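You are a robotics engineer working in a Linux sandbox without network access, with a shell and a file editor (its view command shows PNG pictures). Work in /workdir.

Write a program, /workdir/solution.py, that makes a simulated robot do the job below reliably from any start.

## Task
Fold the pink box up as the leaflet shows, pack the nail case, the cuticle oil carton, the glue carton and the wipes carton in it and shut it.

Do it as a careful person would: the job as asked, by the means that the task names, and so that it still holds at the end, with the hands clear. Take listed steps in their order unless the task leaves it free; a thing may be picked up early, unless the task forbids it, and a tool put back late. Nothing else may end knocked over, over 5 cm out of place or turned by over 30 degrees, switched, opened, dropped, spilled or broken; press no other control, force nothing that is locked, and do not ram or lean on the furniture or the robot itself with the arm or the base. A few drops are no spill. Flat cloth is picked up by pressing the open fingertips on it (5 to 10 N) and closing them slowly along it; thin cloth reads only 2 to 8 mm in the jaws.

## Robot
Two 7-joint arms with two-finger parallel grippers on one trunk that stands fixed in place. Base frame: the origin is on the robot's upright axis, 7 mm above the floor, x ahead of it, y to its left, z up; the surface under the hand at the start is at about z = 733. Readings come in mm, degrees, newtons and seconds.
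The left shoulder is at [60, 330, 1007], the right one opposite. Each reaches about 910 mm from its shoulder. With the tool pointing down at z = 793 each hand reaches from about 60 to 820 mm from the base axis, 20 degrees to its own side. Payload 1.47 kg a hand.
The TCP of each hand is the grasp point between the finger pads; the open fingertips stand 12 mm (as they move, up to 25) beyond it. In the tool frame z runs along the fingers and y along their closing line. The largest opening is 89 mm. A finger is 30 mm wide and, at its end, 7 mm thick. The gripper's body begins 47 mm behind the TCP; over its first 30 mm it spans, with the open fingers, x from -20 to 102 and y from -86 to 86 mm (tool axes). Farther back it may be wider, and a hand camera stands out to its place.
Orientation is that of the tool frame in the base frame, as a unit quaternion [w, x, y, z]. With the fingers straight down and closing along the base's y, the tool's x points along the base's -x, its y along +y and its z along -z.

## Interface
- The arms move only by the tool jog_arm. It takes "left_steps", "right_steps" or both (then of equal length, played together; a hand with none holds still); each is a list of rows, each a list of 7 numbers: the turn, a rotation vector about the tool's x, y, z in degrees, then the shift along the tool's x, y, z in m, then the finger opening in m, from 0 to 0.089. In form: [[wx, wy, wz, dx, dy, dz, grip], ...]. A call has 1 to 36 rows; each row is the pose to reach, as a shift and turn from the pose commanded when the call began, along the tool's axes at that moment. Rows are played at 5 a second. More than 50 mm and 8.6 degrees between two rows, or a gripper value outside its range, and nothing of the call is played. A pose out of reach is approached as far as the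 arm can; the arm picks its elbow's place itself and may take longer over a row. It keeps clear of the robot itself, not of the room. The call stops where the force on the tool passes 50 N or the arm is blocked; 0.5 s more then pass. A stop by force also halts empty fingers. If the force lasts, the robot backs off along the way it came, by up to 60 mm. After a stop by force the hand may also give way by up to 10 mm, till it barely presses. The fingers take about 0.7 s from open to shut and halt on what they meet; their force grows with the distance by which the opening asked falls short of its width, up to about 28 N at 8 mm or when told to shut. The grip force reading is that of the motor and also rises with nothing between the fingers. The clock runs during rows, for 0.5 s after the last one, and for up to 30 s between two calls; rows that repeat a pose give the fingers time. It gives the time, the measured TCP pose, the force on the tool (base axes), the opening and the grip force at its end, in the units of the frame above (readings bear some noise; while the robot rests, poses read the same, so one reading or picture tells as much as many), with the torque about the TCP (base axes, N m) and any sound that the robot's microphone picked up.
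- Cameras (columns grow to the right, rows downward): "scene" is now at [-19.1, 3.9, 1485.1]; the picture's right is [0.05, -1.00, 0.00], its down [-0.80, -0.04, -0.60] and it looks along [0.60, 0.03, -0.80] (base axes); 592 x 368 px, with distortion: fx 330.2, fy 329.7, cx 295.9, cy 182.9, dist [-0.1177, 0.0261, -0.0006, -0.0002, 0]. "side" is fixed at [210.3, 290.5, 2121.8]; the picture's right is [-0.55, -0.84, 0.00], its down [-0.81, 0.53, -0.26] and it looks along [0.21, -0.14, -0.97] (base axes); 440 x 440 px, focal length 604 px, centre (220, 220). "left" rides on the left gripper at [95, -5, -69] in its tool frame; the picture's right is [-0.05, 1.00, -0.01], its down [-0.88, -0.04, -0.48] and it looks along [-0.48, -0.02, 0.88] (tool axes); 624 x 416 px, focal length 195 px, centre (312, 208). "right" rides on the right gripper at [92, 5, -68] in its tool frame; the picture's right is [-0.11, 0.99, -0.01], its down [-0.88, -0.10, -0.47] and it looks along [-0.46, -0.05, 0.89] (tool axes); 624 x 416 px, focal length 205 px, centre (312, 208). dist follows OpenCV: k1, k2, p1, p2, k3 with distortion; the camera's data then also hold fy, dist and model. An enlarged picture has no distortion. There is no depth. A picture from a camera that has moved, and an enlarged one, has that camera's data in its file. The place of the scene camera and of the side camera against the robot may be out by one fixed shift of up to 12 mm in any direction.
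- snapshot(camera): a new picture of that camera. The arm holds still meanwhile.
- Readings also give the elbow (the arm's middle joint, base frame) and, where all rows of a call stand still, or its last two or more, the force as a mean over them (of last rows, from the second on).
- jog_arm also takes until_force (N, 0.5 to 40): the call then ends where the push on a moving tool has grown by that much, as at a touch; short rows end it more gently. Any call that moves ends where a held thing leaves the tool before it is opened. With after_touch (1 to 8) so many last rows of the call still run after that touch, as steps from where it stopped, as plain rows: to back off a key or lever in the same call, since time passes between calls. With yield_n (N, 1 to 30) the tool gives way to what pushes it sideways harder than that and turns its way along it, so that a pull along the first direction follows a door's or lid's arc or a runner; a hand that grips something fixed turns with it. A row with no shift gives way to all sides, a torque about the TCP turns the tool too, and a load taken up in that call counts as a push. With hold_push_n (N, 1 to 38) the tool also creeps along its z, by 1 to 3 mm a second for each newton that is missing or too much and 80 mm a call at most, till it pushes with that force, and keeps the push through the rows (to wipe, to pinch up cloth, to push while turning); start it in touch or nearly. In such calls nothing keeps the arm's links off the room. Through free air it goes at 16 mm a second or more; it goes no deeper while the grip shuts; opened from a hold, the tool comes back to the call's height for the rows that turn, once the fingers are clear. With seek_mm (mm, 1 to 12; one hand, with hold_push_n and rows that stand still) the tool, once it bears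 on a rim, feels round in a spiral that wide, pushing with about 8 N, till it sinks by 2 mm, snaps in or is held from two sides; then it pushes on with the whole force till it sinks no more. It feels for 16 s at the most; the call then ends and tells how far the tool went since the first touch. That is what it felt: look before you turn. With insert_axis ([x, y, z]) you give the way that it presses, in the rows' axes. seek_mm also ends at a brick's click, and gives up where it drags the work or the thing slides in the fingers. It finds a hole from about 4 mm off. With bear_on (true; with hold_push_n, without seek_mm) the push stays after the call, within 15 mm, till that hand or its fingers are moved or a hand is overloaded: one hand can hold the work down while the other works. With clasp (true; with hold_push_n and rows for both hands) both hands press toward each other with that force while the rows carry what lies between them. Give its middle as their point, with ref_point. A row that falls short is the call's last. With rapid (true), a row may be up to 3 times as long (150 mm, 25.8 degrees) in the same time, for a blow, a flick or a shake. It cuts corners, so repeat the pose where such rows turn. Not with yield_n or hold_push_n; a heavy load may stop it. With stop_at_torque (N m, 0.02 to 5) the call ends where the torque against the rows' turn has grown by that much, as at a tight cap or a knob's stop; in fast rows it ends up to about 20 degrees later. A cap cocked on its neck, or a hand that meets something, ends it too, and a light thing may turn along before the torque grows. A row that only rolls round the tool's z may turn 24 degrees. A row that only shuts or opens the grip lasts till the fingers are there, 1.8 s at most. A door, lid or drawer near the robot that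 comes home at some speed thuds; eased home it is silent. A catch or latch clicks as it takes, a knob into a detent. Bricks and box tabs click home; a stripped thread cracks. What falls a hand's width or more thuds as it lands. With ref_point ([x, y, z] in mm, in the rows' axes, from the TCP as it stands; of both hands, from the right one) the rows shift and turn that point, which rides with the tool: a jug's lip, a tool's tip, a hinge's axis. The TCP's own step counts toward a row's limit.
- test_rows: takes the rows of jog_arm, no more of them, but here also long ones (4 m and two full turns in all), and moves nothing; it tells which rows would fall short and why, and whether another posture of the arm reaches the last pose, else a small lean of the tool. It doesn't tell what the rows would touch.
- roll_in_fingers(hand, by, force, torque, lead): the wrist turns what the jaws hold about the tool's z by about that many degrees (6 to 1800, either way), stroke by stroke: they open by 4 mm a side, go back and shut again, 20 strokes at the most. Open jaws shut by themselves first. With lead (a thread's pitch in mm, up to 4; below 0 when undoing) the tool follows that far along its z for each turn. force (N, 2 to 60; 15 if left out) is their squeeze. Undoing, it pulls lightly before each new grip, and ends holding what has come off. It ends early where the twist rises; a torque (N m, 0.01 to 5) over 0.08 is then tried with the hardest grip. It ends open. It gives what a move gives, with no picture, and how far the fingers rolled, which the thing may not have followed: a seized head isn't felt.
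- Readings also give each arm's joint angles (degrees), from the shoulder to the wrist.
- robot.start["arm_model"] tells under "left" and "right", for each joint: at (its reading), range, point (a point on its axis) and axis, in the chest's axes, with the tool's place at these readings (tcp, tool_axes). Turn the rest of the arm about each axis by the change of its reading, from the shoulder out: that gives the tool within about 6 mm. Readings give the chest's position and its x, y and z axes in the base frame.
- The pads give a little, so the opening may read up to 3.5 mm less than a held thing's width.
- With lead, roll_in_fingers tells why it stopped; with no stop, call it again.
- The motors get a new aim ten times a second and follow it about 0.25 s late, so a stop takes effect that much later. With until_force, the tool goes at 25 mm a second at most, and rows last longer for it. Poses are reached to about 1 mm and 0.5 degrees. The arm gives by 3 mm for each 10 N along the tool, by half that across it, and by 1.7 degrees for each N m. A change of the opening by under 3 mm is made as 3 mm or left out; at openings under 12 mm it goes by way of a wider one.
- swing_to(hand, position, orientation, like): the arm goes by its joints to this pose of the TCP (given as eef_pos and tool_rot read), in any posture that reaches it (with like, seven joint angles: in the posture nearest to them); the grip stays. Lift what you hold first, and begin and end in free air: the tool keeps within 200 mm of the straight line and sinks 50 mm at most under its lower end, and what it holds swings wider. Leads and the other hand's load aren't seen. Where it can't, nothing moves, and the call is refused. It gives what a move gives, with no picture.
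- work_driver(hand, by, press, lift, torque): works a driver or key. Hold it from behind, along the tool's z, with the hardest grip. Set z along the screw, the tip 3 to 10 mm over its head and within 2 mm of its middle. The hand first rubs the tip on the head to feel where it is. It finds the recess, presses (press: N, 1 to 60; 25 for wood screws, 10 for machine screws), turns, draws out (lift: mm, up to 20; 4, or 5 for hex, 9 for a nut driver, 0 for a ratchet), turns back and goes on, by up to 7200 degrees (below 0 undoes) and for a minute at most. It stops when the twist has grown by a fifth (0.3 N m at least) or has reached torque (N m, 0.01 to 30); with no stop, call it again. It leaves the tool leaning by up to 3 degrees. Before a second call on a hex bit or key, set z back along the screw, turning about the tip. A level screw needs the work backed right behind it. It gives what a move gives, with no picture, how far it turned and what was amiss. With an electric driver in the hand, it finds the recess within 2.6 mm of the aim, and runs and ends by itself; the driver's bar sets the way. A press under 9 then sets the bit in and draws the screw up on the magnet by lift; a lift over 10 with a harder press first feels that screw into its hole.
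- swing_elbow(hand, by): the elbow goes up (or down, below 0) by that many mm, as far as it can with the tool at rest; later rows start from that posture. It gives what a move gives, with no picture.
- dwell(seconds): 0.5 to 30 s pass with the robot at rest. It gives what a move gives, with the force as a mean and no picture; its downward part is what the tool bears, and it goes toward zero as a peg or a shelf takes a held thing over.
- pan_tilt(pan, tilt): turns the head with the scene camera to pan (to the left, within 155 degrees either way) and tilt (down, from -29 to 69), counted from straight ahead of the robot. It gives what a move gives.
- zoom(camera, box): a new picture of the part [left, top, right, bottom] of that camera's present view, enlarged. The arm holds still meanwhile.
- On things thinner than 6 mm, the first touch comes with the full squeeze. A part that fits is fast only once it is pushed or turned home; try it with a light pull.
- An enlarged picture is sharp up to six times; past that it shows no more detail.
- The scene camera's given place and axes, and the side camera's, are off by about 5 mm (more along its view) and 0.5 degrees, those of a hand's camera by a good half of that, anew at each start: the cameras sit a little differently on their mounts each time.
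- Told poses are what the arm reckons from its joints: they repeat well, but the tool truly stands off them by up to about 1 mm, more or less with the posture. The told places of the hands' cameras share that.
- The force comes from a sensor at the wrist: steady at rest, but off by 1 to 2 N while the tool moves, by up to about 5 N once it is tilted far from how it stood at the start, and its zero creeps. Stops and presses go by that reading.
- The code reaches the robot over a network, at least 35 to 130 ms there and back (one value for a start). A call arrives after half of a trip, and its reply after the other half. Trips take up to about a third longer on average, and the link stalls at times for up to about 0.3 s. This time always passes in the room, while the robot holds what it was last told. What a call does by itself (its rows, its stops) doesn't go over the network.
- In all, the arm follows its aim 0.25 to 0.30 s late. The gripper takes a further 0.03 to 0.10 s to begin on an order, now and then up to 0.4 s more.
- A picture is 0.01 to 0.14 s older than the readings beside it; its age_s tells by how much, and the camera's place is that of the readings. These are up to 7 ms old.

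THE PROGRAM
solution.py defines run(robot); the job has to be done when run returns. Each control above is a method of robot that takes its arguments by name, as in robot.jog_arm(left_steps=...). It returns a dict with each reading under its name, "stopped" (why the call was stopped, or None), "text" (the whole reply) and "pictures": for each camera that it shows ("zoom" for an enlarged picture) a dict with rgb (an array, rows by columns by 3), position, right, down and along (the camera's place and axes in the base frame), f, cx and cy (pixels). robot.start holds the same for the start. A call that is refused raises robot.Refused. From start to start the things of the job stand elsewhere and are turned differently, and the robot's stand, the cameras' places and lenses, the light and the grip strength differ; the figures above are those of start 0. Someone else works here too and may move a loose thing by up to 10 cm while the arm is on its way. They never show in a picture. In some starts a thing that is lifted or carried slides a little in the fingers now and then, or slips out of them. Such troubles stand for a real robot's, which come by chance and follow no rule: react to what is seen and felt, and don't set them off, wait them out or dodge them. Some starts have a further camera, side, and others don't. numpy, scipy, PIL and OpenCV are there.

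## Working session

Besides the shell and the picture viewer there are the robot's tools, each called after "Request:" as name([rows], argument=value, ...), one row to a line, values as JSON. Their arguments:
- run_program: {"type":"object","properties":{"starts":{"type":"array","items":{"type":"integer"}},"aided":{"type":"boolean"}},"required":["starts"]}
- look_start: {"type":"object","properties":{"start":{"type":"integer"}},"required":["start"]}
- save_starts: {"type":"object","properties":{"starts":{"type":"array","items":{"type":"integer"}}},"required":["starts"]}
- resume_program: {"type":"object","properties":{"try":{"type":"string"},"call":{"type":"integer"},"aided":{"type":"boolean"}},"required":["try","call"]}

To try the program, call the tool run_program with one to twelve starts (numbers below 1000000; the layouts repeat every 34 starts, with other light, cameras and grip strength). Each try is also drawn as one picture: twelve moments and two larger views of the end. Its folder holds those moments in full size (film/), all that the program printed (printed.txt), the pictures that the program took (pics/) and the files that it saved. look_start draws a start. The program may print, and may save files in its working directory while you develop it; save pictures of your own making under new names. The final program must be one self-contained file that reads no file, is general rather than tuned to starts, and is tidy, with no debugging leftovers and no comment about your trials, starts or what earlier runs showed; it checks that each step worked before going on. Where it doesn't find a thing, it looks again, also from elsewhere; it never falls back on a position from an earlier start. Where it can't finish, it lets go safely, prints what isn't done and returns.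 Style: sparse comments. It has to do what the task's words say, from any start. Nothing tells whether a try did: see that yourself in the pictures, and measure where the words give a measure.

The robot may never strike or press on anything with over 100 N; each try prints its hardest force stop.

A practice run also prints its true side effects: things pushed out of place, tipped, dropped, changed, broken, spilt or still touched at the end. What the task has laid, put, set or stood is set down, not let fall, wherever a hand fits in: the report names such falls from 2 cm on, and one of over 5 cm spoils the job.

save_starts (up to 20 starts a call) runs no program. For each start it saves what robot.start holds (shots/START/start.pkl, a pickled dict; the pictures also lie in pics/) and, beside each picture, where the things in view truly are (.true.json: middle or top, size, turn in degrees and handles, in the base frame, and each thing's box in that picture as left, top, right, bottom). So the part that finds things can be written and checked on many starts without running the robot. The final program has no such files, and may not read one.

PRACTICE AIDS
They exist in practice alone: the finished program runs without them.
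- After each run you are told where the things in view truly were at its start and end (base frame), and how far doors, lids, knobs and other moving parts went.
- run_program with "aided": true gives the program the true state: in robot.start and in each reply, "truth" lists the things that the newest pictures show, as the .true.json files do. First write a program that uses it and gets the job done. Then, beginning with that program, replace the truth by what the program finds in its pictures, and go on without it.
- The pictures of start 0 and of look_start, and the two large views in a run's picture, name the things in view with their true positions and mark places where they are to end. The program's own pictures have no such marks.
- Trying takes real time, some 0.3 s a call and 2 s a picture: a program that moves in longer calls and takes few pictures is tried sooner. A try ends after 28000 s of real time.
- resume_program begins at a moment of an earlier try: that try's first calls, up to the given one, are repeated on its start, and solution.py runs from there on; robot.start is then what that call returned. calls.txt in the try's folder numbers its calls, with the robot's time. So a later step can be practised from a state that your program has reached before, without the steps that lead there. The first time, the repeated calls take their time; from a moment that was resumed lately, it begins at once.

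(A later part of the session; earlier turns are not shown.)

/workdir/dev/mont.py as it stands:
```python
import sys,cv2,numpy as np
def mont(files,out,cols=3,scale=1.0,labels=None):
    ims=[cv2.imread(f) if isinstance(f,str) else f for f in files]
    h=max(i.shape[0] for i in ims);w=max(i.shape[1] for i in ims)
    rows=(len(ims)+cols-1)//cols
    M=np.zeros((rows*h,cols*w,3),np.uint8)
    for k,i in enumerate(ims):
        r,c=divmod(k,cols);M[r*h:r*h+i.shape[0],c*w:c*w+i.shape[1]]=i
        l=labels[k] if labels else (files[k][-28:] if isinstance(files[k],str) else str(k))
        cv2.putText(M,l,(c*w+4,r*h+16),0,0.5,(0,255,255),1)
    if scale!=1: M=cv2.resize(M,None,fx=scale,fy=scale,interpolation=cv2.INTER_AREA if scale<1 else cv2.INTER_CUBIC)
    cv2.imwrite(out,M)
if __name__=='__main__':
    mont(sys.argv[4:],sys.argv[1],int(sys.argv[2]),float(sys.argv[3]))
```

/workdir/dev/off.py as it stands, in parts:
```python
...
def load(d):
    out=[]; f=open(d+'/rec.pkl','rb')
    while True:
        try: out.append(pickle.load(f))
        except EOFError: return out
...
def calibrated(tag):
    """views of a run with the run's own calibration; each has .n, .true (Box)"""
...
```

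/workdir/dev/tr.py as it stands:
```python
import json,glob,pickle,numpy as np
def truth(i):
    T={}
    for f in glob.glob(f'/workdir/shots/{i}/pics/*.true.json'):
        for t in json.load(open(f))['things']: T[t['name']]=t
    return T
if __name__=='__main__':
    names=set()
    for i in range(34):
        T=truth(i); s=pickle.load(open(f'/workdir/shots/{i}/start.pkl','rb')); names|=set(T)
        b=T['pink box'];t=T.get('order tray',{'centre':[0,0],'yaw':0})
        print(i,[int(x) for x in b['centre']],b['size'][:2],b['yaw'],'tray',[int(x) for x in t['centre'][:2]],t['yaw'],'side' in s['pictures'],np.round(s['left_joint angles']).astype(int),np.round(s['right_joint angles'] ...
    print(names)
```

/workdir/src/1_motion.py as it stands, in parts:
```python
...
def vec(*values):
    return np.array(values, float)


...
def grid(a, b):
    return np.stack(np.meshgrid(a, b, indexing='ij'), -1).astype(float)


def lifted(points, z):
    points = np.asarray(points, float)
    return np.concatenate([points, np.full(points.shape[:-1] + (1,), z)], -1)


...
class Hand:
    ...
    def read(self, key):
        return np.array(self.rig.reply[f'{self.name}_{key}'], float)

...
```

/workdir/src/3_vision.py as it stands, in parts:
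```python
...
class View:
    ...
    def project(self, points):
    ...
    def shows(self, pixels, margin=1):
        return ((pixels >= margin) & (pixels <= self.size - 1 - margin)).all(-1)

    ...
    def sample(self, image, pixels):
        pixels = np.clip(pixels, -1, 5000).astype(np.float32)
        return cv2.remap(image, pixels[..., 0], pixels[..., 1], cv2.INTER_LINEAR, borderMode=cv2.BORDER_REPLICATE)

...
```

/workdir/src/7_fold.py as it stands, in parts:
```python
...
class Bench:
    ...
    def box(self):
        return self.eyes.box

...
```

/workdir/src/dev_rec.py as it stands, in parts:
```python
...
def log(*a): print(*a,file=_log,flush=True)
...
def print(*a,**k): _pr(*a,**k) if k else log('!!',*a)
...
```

```bash
cd /workdir && cat dev/off.py dev/ed.py dev/l.sh dev/calls.py; cat runs/063_start11/log.txt
```

```text
import sys,time,pickle,glob,os; os.environ['OMP_NUM_THREADS']='1'; sys.path.insert(0,'/workdir/dev')
from tr import truth
from mont import mont
for f in sorted(glob.glob('/workdir/src/[0-9]_*.py')): exec(compile(open(f).read(),f,'exec'))
np.set_printoptions(precision=1,suppress=True,linewidth=200)
def load(d):
    out=[]; f=open(d+'/rec.pkl','rb')
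    while True:
        try: out.append(pickle.load(f))
        except EOFError: return out
class Fake:
    Refused=KeyError
    def __init__(s,start): s.start=start
def views_of(d,upto=None):
    rec=load(d); rig=Rig(Fake(rec[0][2])); eyes=Eyes(rig); V=[]; T={}
    for i,(n,kw,r) in enumerate(rec[:upto]):
        if 'left_eef_pos' in r: rig.reply=r
        T={**T,**{t['name']:t for t in r.get('truth',[])}}
        if n in('snapshot','zoom'):
            v=eyes.view(kw['camera'],list(r['pictures'].values())[0]); v.T=T; v.i=i; v.kind=n; v.reply=rig.reply; V.append(v)
    return eyes,V,rec
def draw(fit,k=2):
    ims=[]; fr=fit.box.frames()
    for view,_,number,marks,pixels,out in fit.sets:
        im=cv2.resize(view.data['rgb'][...,::-1].copy(),None,fx=k,fy=k,interpolation=cv2.INTER_CUBIC)
        n,m,_=fit.box.borders(view.eye,list(PANELS))
        for p in view.project(fit.box.place(n,m,fr)):
            if abs(p).max()<3000: cv2.circle(im,tuple(((p+.5)*k).astype(int).tolist()),1,(255,0,0),-1)
        q=view.project(fit.box.place(number,marks,fr))
        for p,e in zip(pixels,((q-pixels)*out).sum(1)): cv2.circle(im,tuple(((p+.5)*k).astype(int).tolist()),1,(0,200,0) if abs(e)<2.5 else (0,255,255),-1)
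        ims.append(im)
    return ims
def shot(i):
    S=pickle.load(open(f'/workdir/shots/{i}/start.pkl','rb')); eyes=Eyes(Rig(Fake(S))); e,o,y=pickle.load(open('/workdir/dev/cal.pkl','rb'))[i]
    for c,x in zip(eyes.cameras.values(),e): c.error=x
    eyes.box=Box(o,y); return eyes,[eyes.view(k,S['pictures'][k]) for k in eyes.cameras]
def surveyed(d):
    eyes,V,rec=views_of(d); st=int(d.split('start')[1]); T=truth(st%34)['pink box']; T=V[0].T.get('pink box',T)
    eyes.box=Fit(Box(vec(*T['centre'])-Z*1.5,T['yaw']),V[1:11],PANELS,cameras=list(eyes.cameras.values()),reaches=(25,15,7,3)).box
    return eyes,V
def showplan(eyes,V,tb,pl,k=4.):
    xs,ys=np.arange(950,150,-k),np.arange(950,-450,-k); P=lifted(grid(xs,ys),eyes.box.origin[2]); v=V[0]
    im=np.uint8(v.sample(v.rgb,v.project(P)))[...,::-1].copy(); im[tb.clearance(P)<=0]=(0,0,255); im[abs(tb.inside(P))<k*.6]=(0,255,0)
    px=lambda p:np.int32(np.stack([(950-p[...,1])/k,(950-p[...,0])/k],-1)); path=[eyes.box]+pl.path; ok=pl.gain<5
    if not ok:
        for b in path[::3]:
            for q in px(lifted(pl.rim[::2],0)@b.R.T+b.origin): cv2.circle(im,tuple(q.tolist()),0,(255,255,0))
        cv2.polylines(im,[px(c) for c in path[-1].corners()],True,(255,0,0))
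    g=path[-1]; b=eyes.box
    return im,'%s c%.0f>%.0f toll%.0f %d,%d,%d'%('ok' if ok else '',pl.judge(b.at(0,80,0)[:2],b.yaw)[1],pl.judge(g.at(0,80,0)[:2],g.yaw)[1],max([0]+[pl.judge(p.at(0,80,0)[:2],p.yaw)[0] for p in path[2:]]),*g.origin[:2],g.yaw)
NAMES={'left side':('side',-1),'right side':('side',1),'left back ear':('ear',-1,1),'right back ear':('ear',1,1),'left front ear':('ear',-1,-1),'right front ear':('ear',1,-1),'front wall':'front','wall top':'top','inner wall':'inner','back wall':'back','lid':'lid','left lid wing':('wing',-1),'right lid wing':('wing',1),'lid flap':'flap'}
def calibrated(tag):
    """views of a run with the run's own calibration; each has .n, .true (Box)"""
    d=sorted(glob.glob(f'/workdir/runs/{tag}*'))[0]; S=pickle.load(open(sorted(glob.glob(d+'/state*.pkl'),key=os.path.getmtime)[0],'rb')); rec=load(d)
    rig=Rig(Fake({**rec[0][2],**S['start']})); eyes=Eyes(rig); eyes.box=Box(*S['box']); V=[]; T=S['T']
    for x,c in eyes.cameras.items(): c.error,c.white=S['cams'][x]
    for i,(n,kw,r) in enumerate(rec):
        if 'left_eef_pos' in r: rig.reply=r
        T={**T,**{t['name']:t for t in r.get('truth',[])}}
        if n in('snapshot','zoom'):
            v=eyes.view(kw['camera'],list(r['pictures'].values())[0]); v.T=T; v.n=r['n']; v.kind=n[0]+kw['camera'][0]; V.append(v)
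            if T: v.true=Box(vec(*T['pink box']['centre'][:2],eyes.box.origin[2]),T['pink box']['yaw'],{'base':0,**{p:T['pink box '+x]['now'] if 'pink box '+x in T else 0 for x,p in NAMES.items()}})
    return eyes,V
def looks(V): return [V[i:i+3] for i in range(len(V)) if [v.kind for v in V[i:i+3]]==['zs','sl','sr']]
def sub(f,a,b):
    f='/workdir/src/'+f; s=open(f).read(); assert s.count(a)>=1,(f,a); open(f,'w').write(s.replace(a,b,1))
def between(f,a,b,new):
    f='/workdir/src/'+f; s=open(f).read(); i=s.index(a); j=s.index(b,i) if b else len(s); open(f,'w').write(s[:i]+new+s[j:])
#!/bin/bash
cd /workdir; for d in $(ls -d runs/* | tail -${1:-1}); do echo $d $(date +%d.%H:%M); tail -5 $d/printed.txt; sed 's/\[ */[/g; s/  */ /g; s/ \]/]/g' $d/log.txt | grep -v "changed by as" | grep -E "${2:-.}"; done
import sys,pickle,glob,numpy as np
from scipy.spatial.transform import Rotation
d=sorted(glob.glob(f'/workdir/runs/{sys.argv[1]}*'))[0]; a,b=int(sys.argv[2]),int(sys.argv[3]); keys=sys.argv[4:] 
f=open(d+'/rec.pkl','rb'); T={}; i=-1
I=lambda v:' '.join('%.0f'%x for x in v)
while True:
    try: n,kw,r=pickle.load(f)
    except EOFError: break
    i=r.get('n',i+1)
    T.update({t['name']:t for t in r.get('truth',[])})
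    if not a<=i<=b or n in('snapshot','zoom'): continue
    B=T['pink box']; R=Rotation.from_euler('z',B['yaw'],degrees=True).as_matrix(); c=np.array(B['centre'])-[0,0,1.5]
    o=' '.join((k[0].upper()+str(len(v))) if k.endswith('steps') else k[:4] for k,v in kw.items() if k not in('insert_axis',))
    s=f"{i} {n[:3]} {o} t{r['time_s']:.0f} box {c[0]:.1f} {c[1]:.1f} {c[2]:.1f} {B['yaw']:.1f}"
    for h in('left','right'): s+=f" |{h[0]} {I((np.array(r[h+'_eef_pos'])-c)@R)} g{r[h+'_opening']:.0f} F {I(np.array(r[h+'_wrist_force'])@R)}"
    s+=' '+' '.join('%.0f'%T['pink box '+k]['now'] for k in keys)
    print(s,(r.get('stopped') or '')[:70])
== wing[1] #193 t316
 look#203 [-0.1  0.1  0. ] 0.4 moved 1 sup 0.75 cpu 0.2 RLW=94/94
== wing[-1] #203 t345
!! Trouble: the finger is caught on the wing
 look#215 [ 1.1 -0.5  0. ] -0.1 moved 2 sup 0.59 cpu 2.1 BW=27/29 LID=-4/-2
 look#229 [0.4 0.2 0. ] 0.8 moved 1 sup 0.67 cpu 0.5 BW=75/76 LID=6/5
 look#232 [0.3 0.2 0. ] 0.8 moved 0 sup 0.80 cpu 0.7 LLW=48/80
 look#235 [0.3 0.2 0. ] 0.8 moved 0 sup 0.79 cpu 0.2 
 look#238 [0.3 0.2 0. ] 0.8 moved 0 sup 0.79 cpu 0.2 
  stopped: stopped in row 22 (left hand): the held thing left the tool; the commanded pose is now the measured one
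  stopped: stopped in row 3 (left hand): the held thing left the tool; the commanded pose is now the measured one
 look#248 [-0.1  0.   0. ] 0.3 moved 1 sup 0.80 cpu 0.2 LLW=91/94
== flap #248 t416
 look#254 [1.1 0.1 0. ] 0.6 moved 0 sup 0.87 cpu 0.2 BW=34/35 LID=1/-0 LF=52/52
== find_items #254 t429
!! Trouble: the wipes carton is nowhere in sight
!! Trouble: the wipes carton is nowhere in sight
 see#312 wipe [-3.2  5.5 -0.8  8.7  4. ]
== draw_near #317 t446
 look#326 [0.7 0.1 0. ] 0.4 moved 11 sup 0.73 cpu 0.4 
== pack['nail case'] #326 t461
  stopped: stopped in row 15 (right hand): the force on the tool changed by as much as was asked; the commanded pose now lies on the row's line, as far along as the tool got
!! Trouble: the nail case is not where it was expected
 see#367 wipe [-5.4  5.  -0.3 13.   2.7]
!! Trouble: the nail case is nowhere in sight
!! Trouble: the nail case is nowhere in sight
!! Trouble: the wipes carton is nowhere in sight
!! Not done: pack the nail case; pack the cuticle oil carton; pack the glue carton; pack the wipes carton; shut the lid; move the hands clear
```

```bash
cd /workdir && cat dev/mont.py | head -30; cat > /tmp/a.py <<'E'
exec(open('/workdir/dev/off.py').read())
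eyes,V=calibrated('063')
print([(v.n,v.kind) for v in V if v.n>254])
T=V[-1].T
for k in ('nail case','cuticle oil carton','glue carton','wipes carton'): print(k,T[k]['centre'],T[k]['size'],T[k]['yaw'])
sel=[v for v in V if v.n in (270,271,272,273,274,275)]
E
python3 /tmp/a.py
```

```text
import sys,cv2,numpy as np
def mont(files,out,cols=3,scale=1.0,labels=None):
    ims=[cv2.imread(f) if isinstance(f,str) else f for f in files]
    h=max(i.shape[0] for i in ims);w=max(i.shape[1] for i in ims)
    rows=(len(ims)+cols-1)//cols
    M=np.zeros((rows*h,cols*w,3),np.uint8)
    for k,i in enumerate(ims):
        r,c=divmod(k,cols);M[r*h:r*h+i.shape[0],c*w:c*w+i.shape[1]]=i
        l=labels[k] if labels else (files[k][-28:] if isinstance(files[k],str) else str(k))
        cv2.putText(M,l,(c*w+4,r*h+16),0,0.5,(0,255,255),1)
    if scale!=1: M=cv2.resize(M,None,fx=scale,fy=scale,interpolation=cv2.INTER_AREA if scale<1 else cv2.INTER_CUBIC)
    cv2.imwrite(out,M)
if __name__=='__main__':
    mont(sys.argv[4:],sys.argv[1],int(sys.argv[2]),float(sys.argv[3]))
[(257, 'sl'), (258, 'sr'), (259, 'zs'), (260, 'zl'), (261, 'zr'), (262, 'sl'), (263, 'sr'), (264, 'zs'), (265, 'zl'), (266, 'zr'), (267, 'sl'), (268, 'sr'), (269, 'zs'), (270, 'zl'), (271, 'zr'), (272, 'sl'), (273, 'sr'), (274, 'zs'), (275, 'zl'), (276, 'zr'), (280, 'sl'), (281, 'sr'), (282, 'zs'), (283, 'zl'), (284, 'zr'), (285, 'sl'), (286, 'sr'), (287, 'zs'), (288, 'zl'), (289, 'zr'), (290, 'sl'), (291, 'sr'), (292, 'zs'), (293, 'zl'), (294, 'zr'), (298, 'sl'), (299, 'sr'), (300, 'zs'), (301, 'zl'), (302, 'zr'), (303, 'sl'), (304, 'sr'), (305, 'zs'), (306, 'zl'), (307, 'zr'), (308, 'sl'), (309, 'sr'), (310, 'zs'), (311, 'zl'), (312, 'zr'), (313, 'sl'), (314, 'sr'), (315, 'zs'), (316, 'zl'), (317, 'zr'), (320, 'zs'), (321, 'sl'),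 (322, 'sr'), (324, 'zs'), (325, 'sl'), (326, 'sr'), (327, 'zs'), (328, 'sl'), (329, 'sr'), (331, 'sr'), (332, 'zs'), (333, 'zr'), (340, 'zs'), (341, 'sl'), (342, 'sr'), (346, 'sr'), (347, 'zs'), (348, 'zr'), (353, 'sl'), (354, 'sr'), (355, 'zs'), (356, 'zl'), (357, 'zr'), (358, 'sl'), (359, 'sr'), (360, 'zs'), (361, 'zl'), (362, 'zr'), (363, 'sl'), (364, 'sr'), (365, 'zs'), (366, 'zl'), (367, 'zr'), (368, 'sl'), (369, 'sr'), (370, 'zs'), (371, 'zl'), (372, 'zr'), (376, 'sl'), (377, 'sr'), (378, 'zs'), (379, 'zl'), (380, 'zr'), (381, 'sl'), (382, 'sr'), (383, 'zs'), (384, 'zl'), (385, 'zr'), (386, 'sl'), (387, 'sr'), (388, 'zs'), (389, 'zl'), (390, 'zr'), (391, 'sl'), (392, 'sr'), (393, 'zs'), (394, 'zl'), (395, 'zr'), (399, 'sl'), (400, 'sr'), (401, 'zs'), (402, 'zl'), (403, 'zr'), (404, 'sl'), (405, 'sr'), (406, 'zs'), (407, 'zl'), (408, 'zr'), (409, 'sl'), (410, 'sr'), (411, 'zs'), (412, 'zl'), (413, 'zr')]
nail case [479.0, 142.0, 758.0] [52.0, 76.0, 18.0] 5.0
cuticle oil carton [641.0, -227.0, 761.0] [70.0, 25.0, 23.0] 46.0
glue carton [682.0, -267.0, 759.0] [66.0, 22.0, 19.0] -102.0
wipes carton [693.0, -352.0, 758.0] [63.0, 34.0, 17.0] 16.0
```

```bash
cd /workdir && cat > /tmp/a.py <<'E'
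exec(open('/workdir/dev/off.py').read())
eyes,V=calibrated('063')
sel=[v for v in V if v.n in (274,276,332,333,347,348)]
mont([v.data['rgb'][...,::-1] for v in sel],'v/a.png',2,1.0,[f'{v.n}{v.kind}' for v in sel])
E
python3 /tmp/a.py
```

```text
(no output)
```

View /workdir/v/a.png

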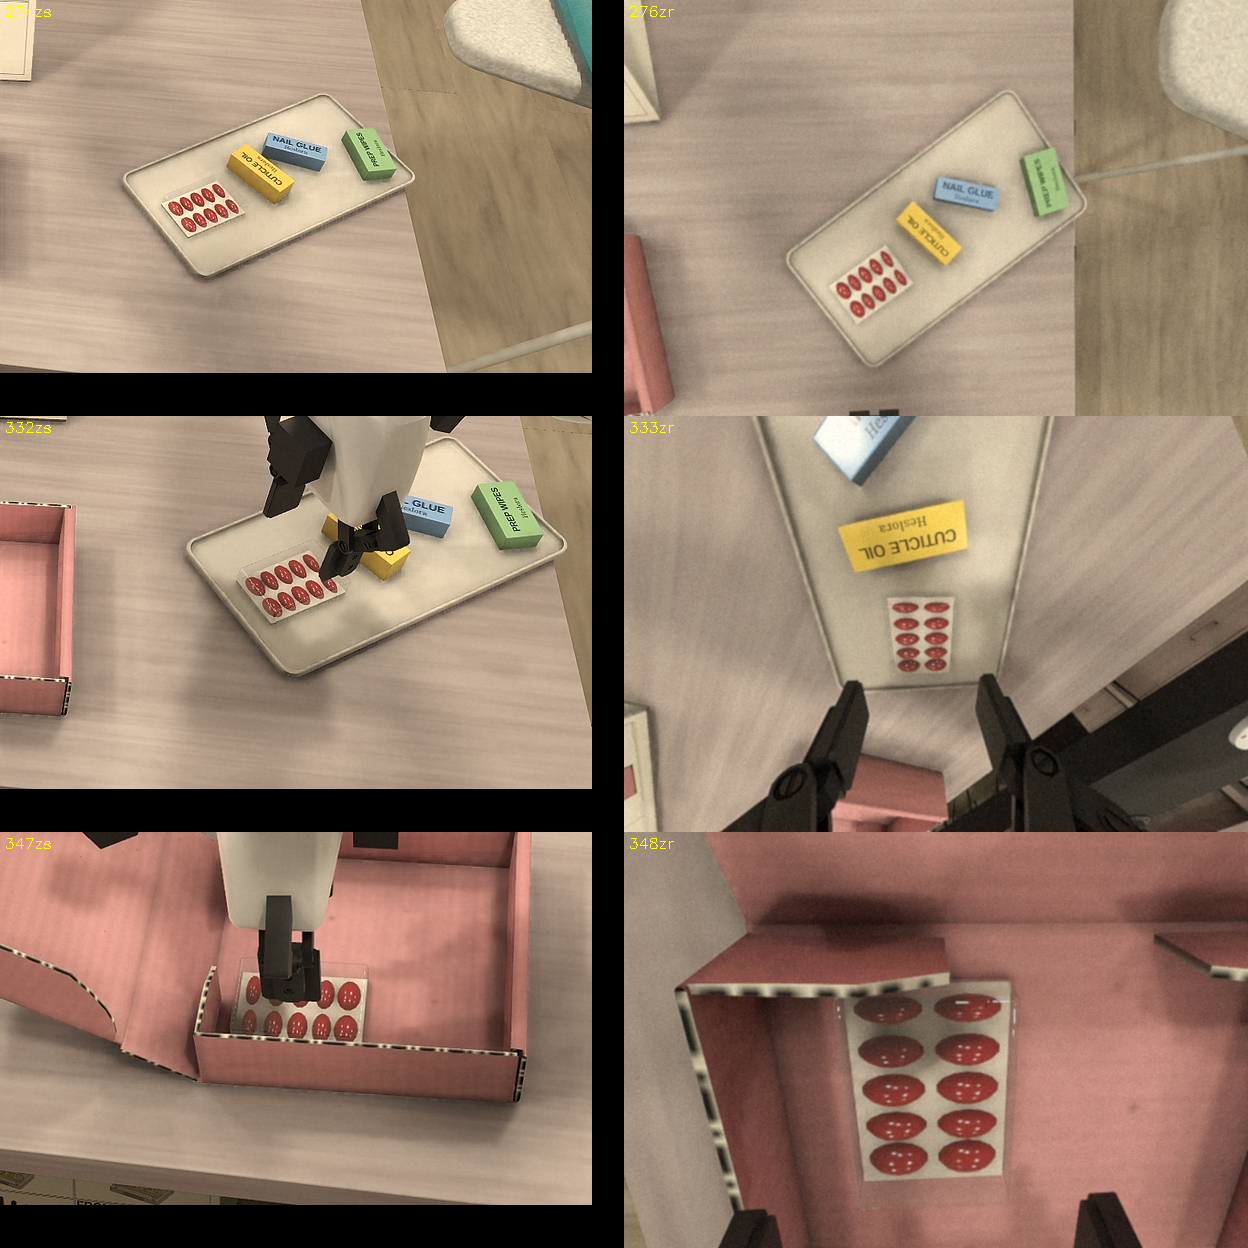

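```bash
cd /workdir && cat dev/ti.py; cat > /tmp/a.py <<'E'
exec(open('/workdir/dev/off.py').read())
eyes,V=calibrated('063')
ims=[]
red=lambda r,g,b: r-np.maximum(g,b)-abs(g-b)
green=lambda r,g,b: g-np.maximum(r,b)
for n,f,name in ((347,red,'nail case'),(348,red,'nail case'),(370,red,'nail case'),(371,red,'nail case'),(274,red,'nail case'),(276,red,'nail case'),(274,green,'wipes carton'),(276,green,'wipes carton')):
    v=[v for v in V if v.n==n][0]; c=vec(*v.T[name]['centre'][:2],eyes.box.origin[2])
    st=np.arange(-100,100,1.25); px=v.project(c+lifted(grid(st,st),0))
    t=f(*np.moveaxis(np.log(v.sample(v.colour,px)+0.05),-1,0))*v.shows(px); t=ndimage.grey_opening(t,3)
    print(n,v.kind,'peak %.2f med %.2f'%(t.max(),np.median(t)))
    ims.append(cv2.applyColorMap(np.uint8(np.clip(t/t.max(),0,1)*10)*25,cv2.COLORMAP_JET))
mont(ims,'v/a.png',4,1.6)
E
python3 /tmp/a.py
```

```text
exec(open('/workdir/dev/off.py').read())
E={}
_f=Item.fit; LOG=[]
def f(s,a,b): r=_f(s,a,b); LOG.append((r,len(a))); return r
Item.fit=f
def test(tag,V,T,level,around=None,span=450,needed=2):
    for it in things_to_pack():
        t=T[it.name]; c=vec(*t['centre']); LOG.clear(); ok=it.locate(V,vec(550,-100,level) if around is None else around,span,needed)
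        wrong=sorted({(round(r[0]),n,*np.int32(r[1][:2]/10)*10) for r,n in LOG if norm(r[1][:2]-c[:2])>20 and r[0]<45})
        if wrong: print(tag,it.name[:4],'other',np.array(wrong).tolist())
        if not ok: print(tag,it.name[:4],'MISS',[round(r[0]) for r,n in LOG]); continue
        r=[r for r,n in LOG if r[1][0]==it.centre[0]][0]
        e=np.r_[(it.centre-c)@rot(Z,it.yaw)[:,:2],wrap(it.yaw-t['yaw']-90*(it.name[0]=='n'),180),it.length-max(t['size'][:2]),it.width-min(t['size'][:2]),r[1][5]-t['size'][2],r[1][6]+level-t['foot_top_z'][0],r[0]]
        if abs(e[:3]).max()>4: print(tag,it.name[:4],e)
        else: E.setdefault(it.name,[]).append(e)
def report():
    for k,v in E.items(): print(k[:4],len(v),np.mean(v,0),np.std(v,0),np.max(v,0)[-1:])
if __name__=='__main__':
    for i in range(34):
        eyes,V=shot(i); test(i,V,truth(i),eyes.box.origin[2])
    report()
347 zs peak 0.72 med 0.15
348 zr peak 0.62 med 0.09
370 zs peak 0.67 med 0.09
371 zl peak 0.47 med 0.13
274 zs peak 0.63 med -0.05
276 zr peak 0.46 med -0.20
274 zs peak 0.30 med -0.00
276 zr peak 0.33 med 0.05
```

View /workdir/v/a.png

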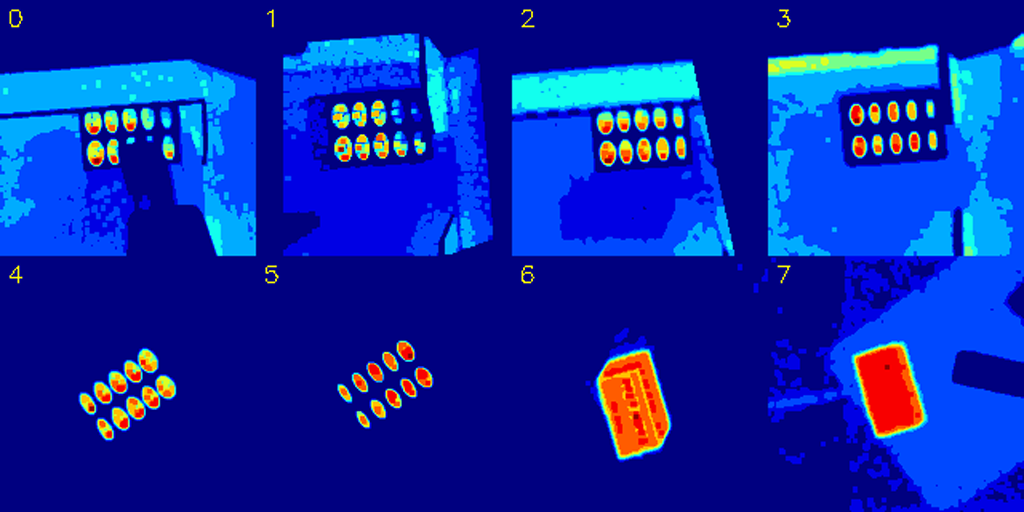

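```bash
cd /workdir && python3 dev/calls.py 063 194 211 'left lid wing' 'right lid wing' 'back wall' | cut -c1-170; cat > /tmp/a.py <<'E'
exec(open('/workdir/dev/off.py').read())
for n,kw,r in load(glob.glob('runs/063*')[0]):
    if 333<r['n']<346 and n=='jog_arm': print(r['n'],len(kw['right_steps']),'ask %.1f'%(kw['right_steps'][-1][6]*1000),r['right_opening'],r['right_gripper_force'],r['right_eef_pos'],r['right_wrist_force'],r['time_s'])
E
python3 /tmp/a.py
```

```text
334 3 ask 65.7 64.0 0.1 [590.3, -165.4, 807.7] [-0.1, -0.2, -0.2] 467.0
335 8 ask 65.7 64.0 0.1 [589.8, -164.8, 775.8] [0.2, 0.0, 0.0] 469.2
336 2 ask 52.5 52.1 0.0 [589.8, -164.8, 775.7] [0.1, 0.0, 0.1] 470.3
337 2 ask 49.3 52.1 17.4 [589.8, -164.8, 775.8] [0.2, 0.0, 0.3] 471.5
338 6 ask 49.3 52.1 17.5 [590.4, -164.9, 837.7] [0.0, 0.0, -0.7] 473.3
339 18 ask 49.3 52.1 17.4 [480.2, 140.4, 837.9] [-0.1, -0.2, -0.3] 477.6
343 4 ask 49.3 52.1 18.0 [480.2, 140.3, 810.6] [-0.2, -0.1, -0.4] 479.4
344 15 ask 49.3 52.1 17.7 [480.9, 140.6, 774.9] [-0.1, -0.1, 0.5] 483.0
345 9 ask 63.1 62.7 0.0 [479.8, 139.9, 837.4] [-0.3, -0.3, -0.2] 485.6Traceback (most recent call last):
  File "/workdir/dev/calls.py", line 16, in <module>
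    s+=' '+' '.join('%.0f'%T['pink box '+k]['now'] for k in keys)
           ~~~~~~~~^^^^^^^^^^^^^^^^^^^^^^^^^^^^^^^^^^^^^^^^^^^^^^
  File "/workdir/dev/calls.py", line 16, in <genexpr>
    s+=' '+' '.join('%.0f'%T['pink box '+k]['now'] for k in keys)
                           ~^^^^^^^^^^^^^^^
KeyError: 'pink box left lid wing'
```

```bash
cd /workdir && sed -i "s/T\['pink box '+k\]\['now'\] for k in keys/T.get('pink box '+k,{'now':-99})['now'] for k in keys/" dev/calls.py && python3 dev/calls.py 063 194 211 'left lid wing' 'right lid wing' 'back wall' lid | cut -c1-170;  python3 dev/calls.py 063 239 251 'left lid wing' 'back wall' lid | cut -c1-170
```

```text
194 jog L12 t319 box 547.0 149.0 745.5 8.0 |l 110 130 205 g3 F 2 1 2 |r 1 30 24 g0 F -3 -3 34 -99 -0 76 6 
195 jog L22 t324 box 547.0 149.0 745.5 8.0 |l 100 107 208 g3 F 4 2 1 |r 1 30 24 g0 F -3 -3 34 -99 49 77 4 
196 jog L29 t331 box 546.0 150.0 745.5 9.0 |l 95 109 212 g41 F -0 0 -0 |r 1 30 24 g0 F -4 -3 35 -99 46 76 5 
197 jog L23 t336 box 546.0 150.0 745.5 9.0 |l 96 115 214 g30 F 6 1 0 |r 2 30 24 g0 F -4 -2 34 -99 102 76 5 
198 jog L10 t338 box 546.0 150.0 745.5 9.0 |l 73 122 210 g12 F 2 1 2 |r 1 30 24 g0 F -4 -2 34 -99 164 77 5 
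199 dwe seco t342 box 546.0 150.0 745.5 9.0 |l 73 122 210 g12 F 2 1 2 |r 2 30 24 g0 F -4 -2 34 -99 164 77 5 
200 jog L13 t345 box 546.0 150.0 745.5 9.0 |l 53 109 238 g50 F 0 1 0 |r 2 30 24 g0 F -3 -1 34 -99 94 76 5 
204 jog L16 t350 box 546.0 150.0 745.5 9.0 |l -114 127 204 g3 F -3 1 1 |r 2 30 24 g0 F -4 -3 35 0 94 78 5 
205 jog L22 t354 box 546.0 150.0 745.5 9.0 |l -103 104 207 g3 F 0 1 -1 |r 2 30 24 g0 F -4 -3 36 49 94 78 5 
206 jog L29 t361 box 548.0 153.0 745.5 8.0 |l -102 105 212 g40 F -11 2 5 |r 2 29 24 g0 F 1 2 35 93 94 72 5 
207 jog L2 t362 box 548.0 153.0 745.5 8.0 |l -104 105 211 g52 F -5 1 -2 |r 2 29 24 g0 F 1 2 35 80 94 72 5 
208 jog L6 t364 box 548.0 153.0 745.5 8.0 |l -124 115 278 g52 F 0 1 0 |r 2 29 24 g0 F 1 2 35 80 94 29 -2 
209 jog R6 t366 box 547.0 151.0 745.5 8.0 |l -122 117 278 g52 F 0 1 0 |r 2 29 33 g0 F -0 -0 0 80 94 29 -2 
210 jog R2 t367 box 547.0 151.0 745.5 8.0 |l -123 117 278 g52 F 0 1 0 |r 2 29 33 g0 F -0 -0 0 80 94 29 -2 
211 jog R7 t369 box 547.0 151.0 745.5 8.0 |l -122 117 278 g52 F 0 1 0 |r 2 8 140 g0 F -0 -0 0 80 94 29 -2 
239 jog L9 t399 box 548.0 151.0 745.5 7.0 |l -96 103 211 g50 F 0 1 1 |r -0 30 24 g0 F -2 -3 27 49 76 5 
240 jog L22 t405 box 548.0 151.0 745.5 7.0 |l -97 112 213 g30 F -3 1 -0 |r 0 30 24 g0 F -2 -3 27 104 77 5 stopped in row 22 (left hand): the held thing left the tool; the
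241 jog L1 t406 box 548.0 151.0 745.5 7.0 |l -96 113 212 g30 F -6 1 0 |r 0 30 24 g0 F -2 -2 27 105 76 5 
242 jog L10 t407 box 548.0 152.0 745.5 7.0 |l -85 113 211 g29 F -3 1 -0 |r 0 29 24 g0 F -1 -2 27 126 76 5 stopped in row 3 (left hand): the held thing left the tool; the 
243 jog L8 t410 box 548.0 152.0 745.5 7.0 |l -73 121 208 g12 F -6 2 1 |r 1 29 24 g0 F -1 -1 26 163 78 3 
244 dwe seco t413 box 548.0 152.0 745.5 7.0 |l -73 121 208 g12 F -4 2 1 |r 1 30 24 g0 F -1 -1 26 163 78 3 
245 jog L13 t416 box 549.0 152.0 745.5 7.0 |l -54 108 238 g50 F 0 0 -0 |r -0 30 24 g0 F -0 -1 27 94 77 5 
249 jog L22 t422 box 548.0 152.0 745.5 7.0 |l 0 259 200 g3 F 1 1 1 |r 0 30 24 g0 F -1 -1 28 94 49 1 
250 jog L15 t425 box 548.0 152.0 745.5 7.0 |l 0 243 153 g3 F 2 2 1 |r 0 30 24 g0 F -0 -1 27 94 34 1 
251 jog L13 t429 box 548.0 152.0 745.5 7.0 |l 0 270 223 g25 F -0 1 0 |r 0 30 24 g0 F -0 -1 27 94 35 -0 
```

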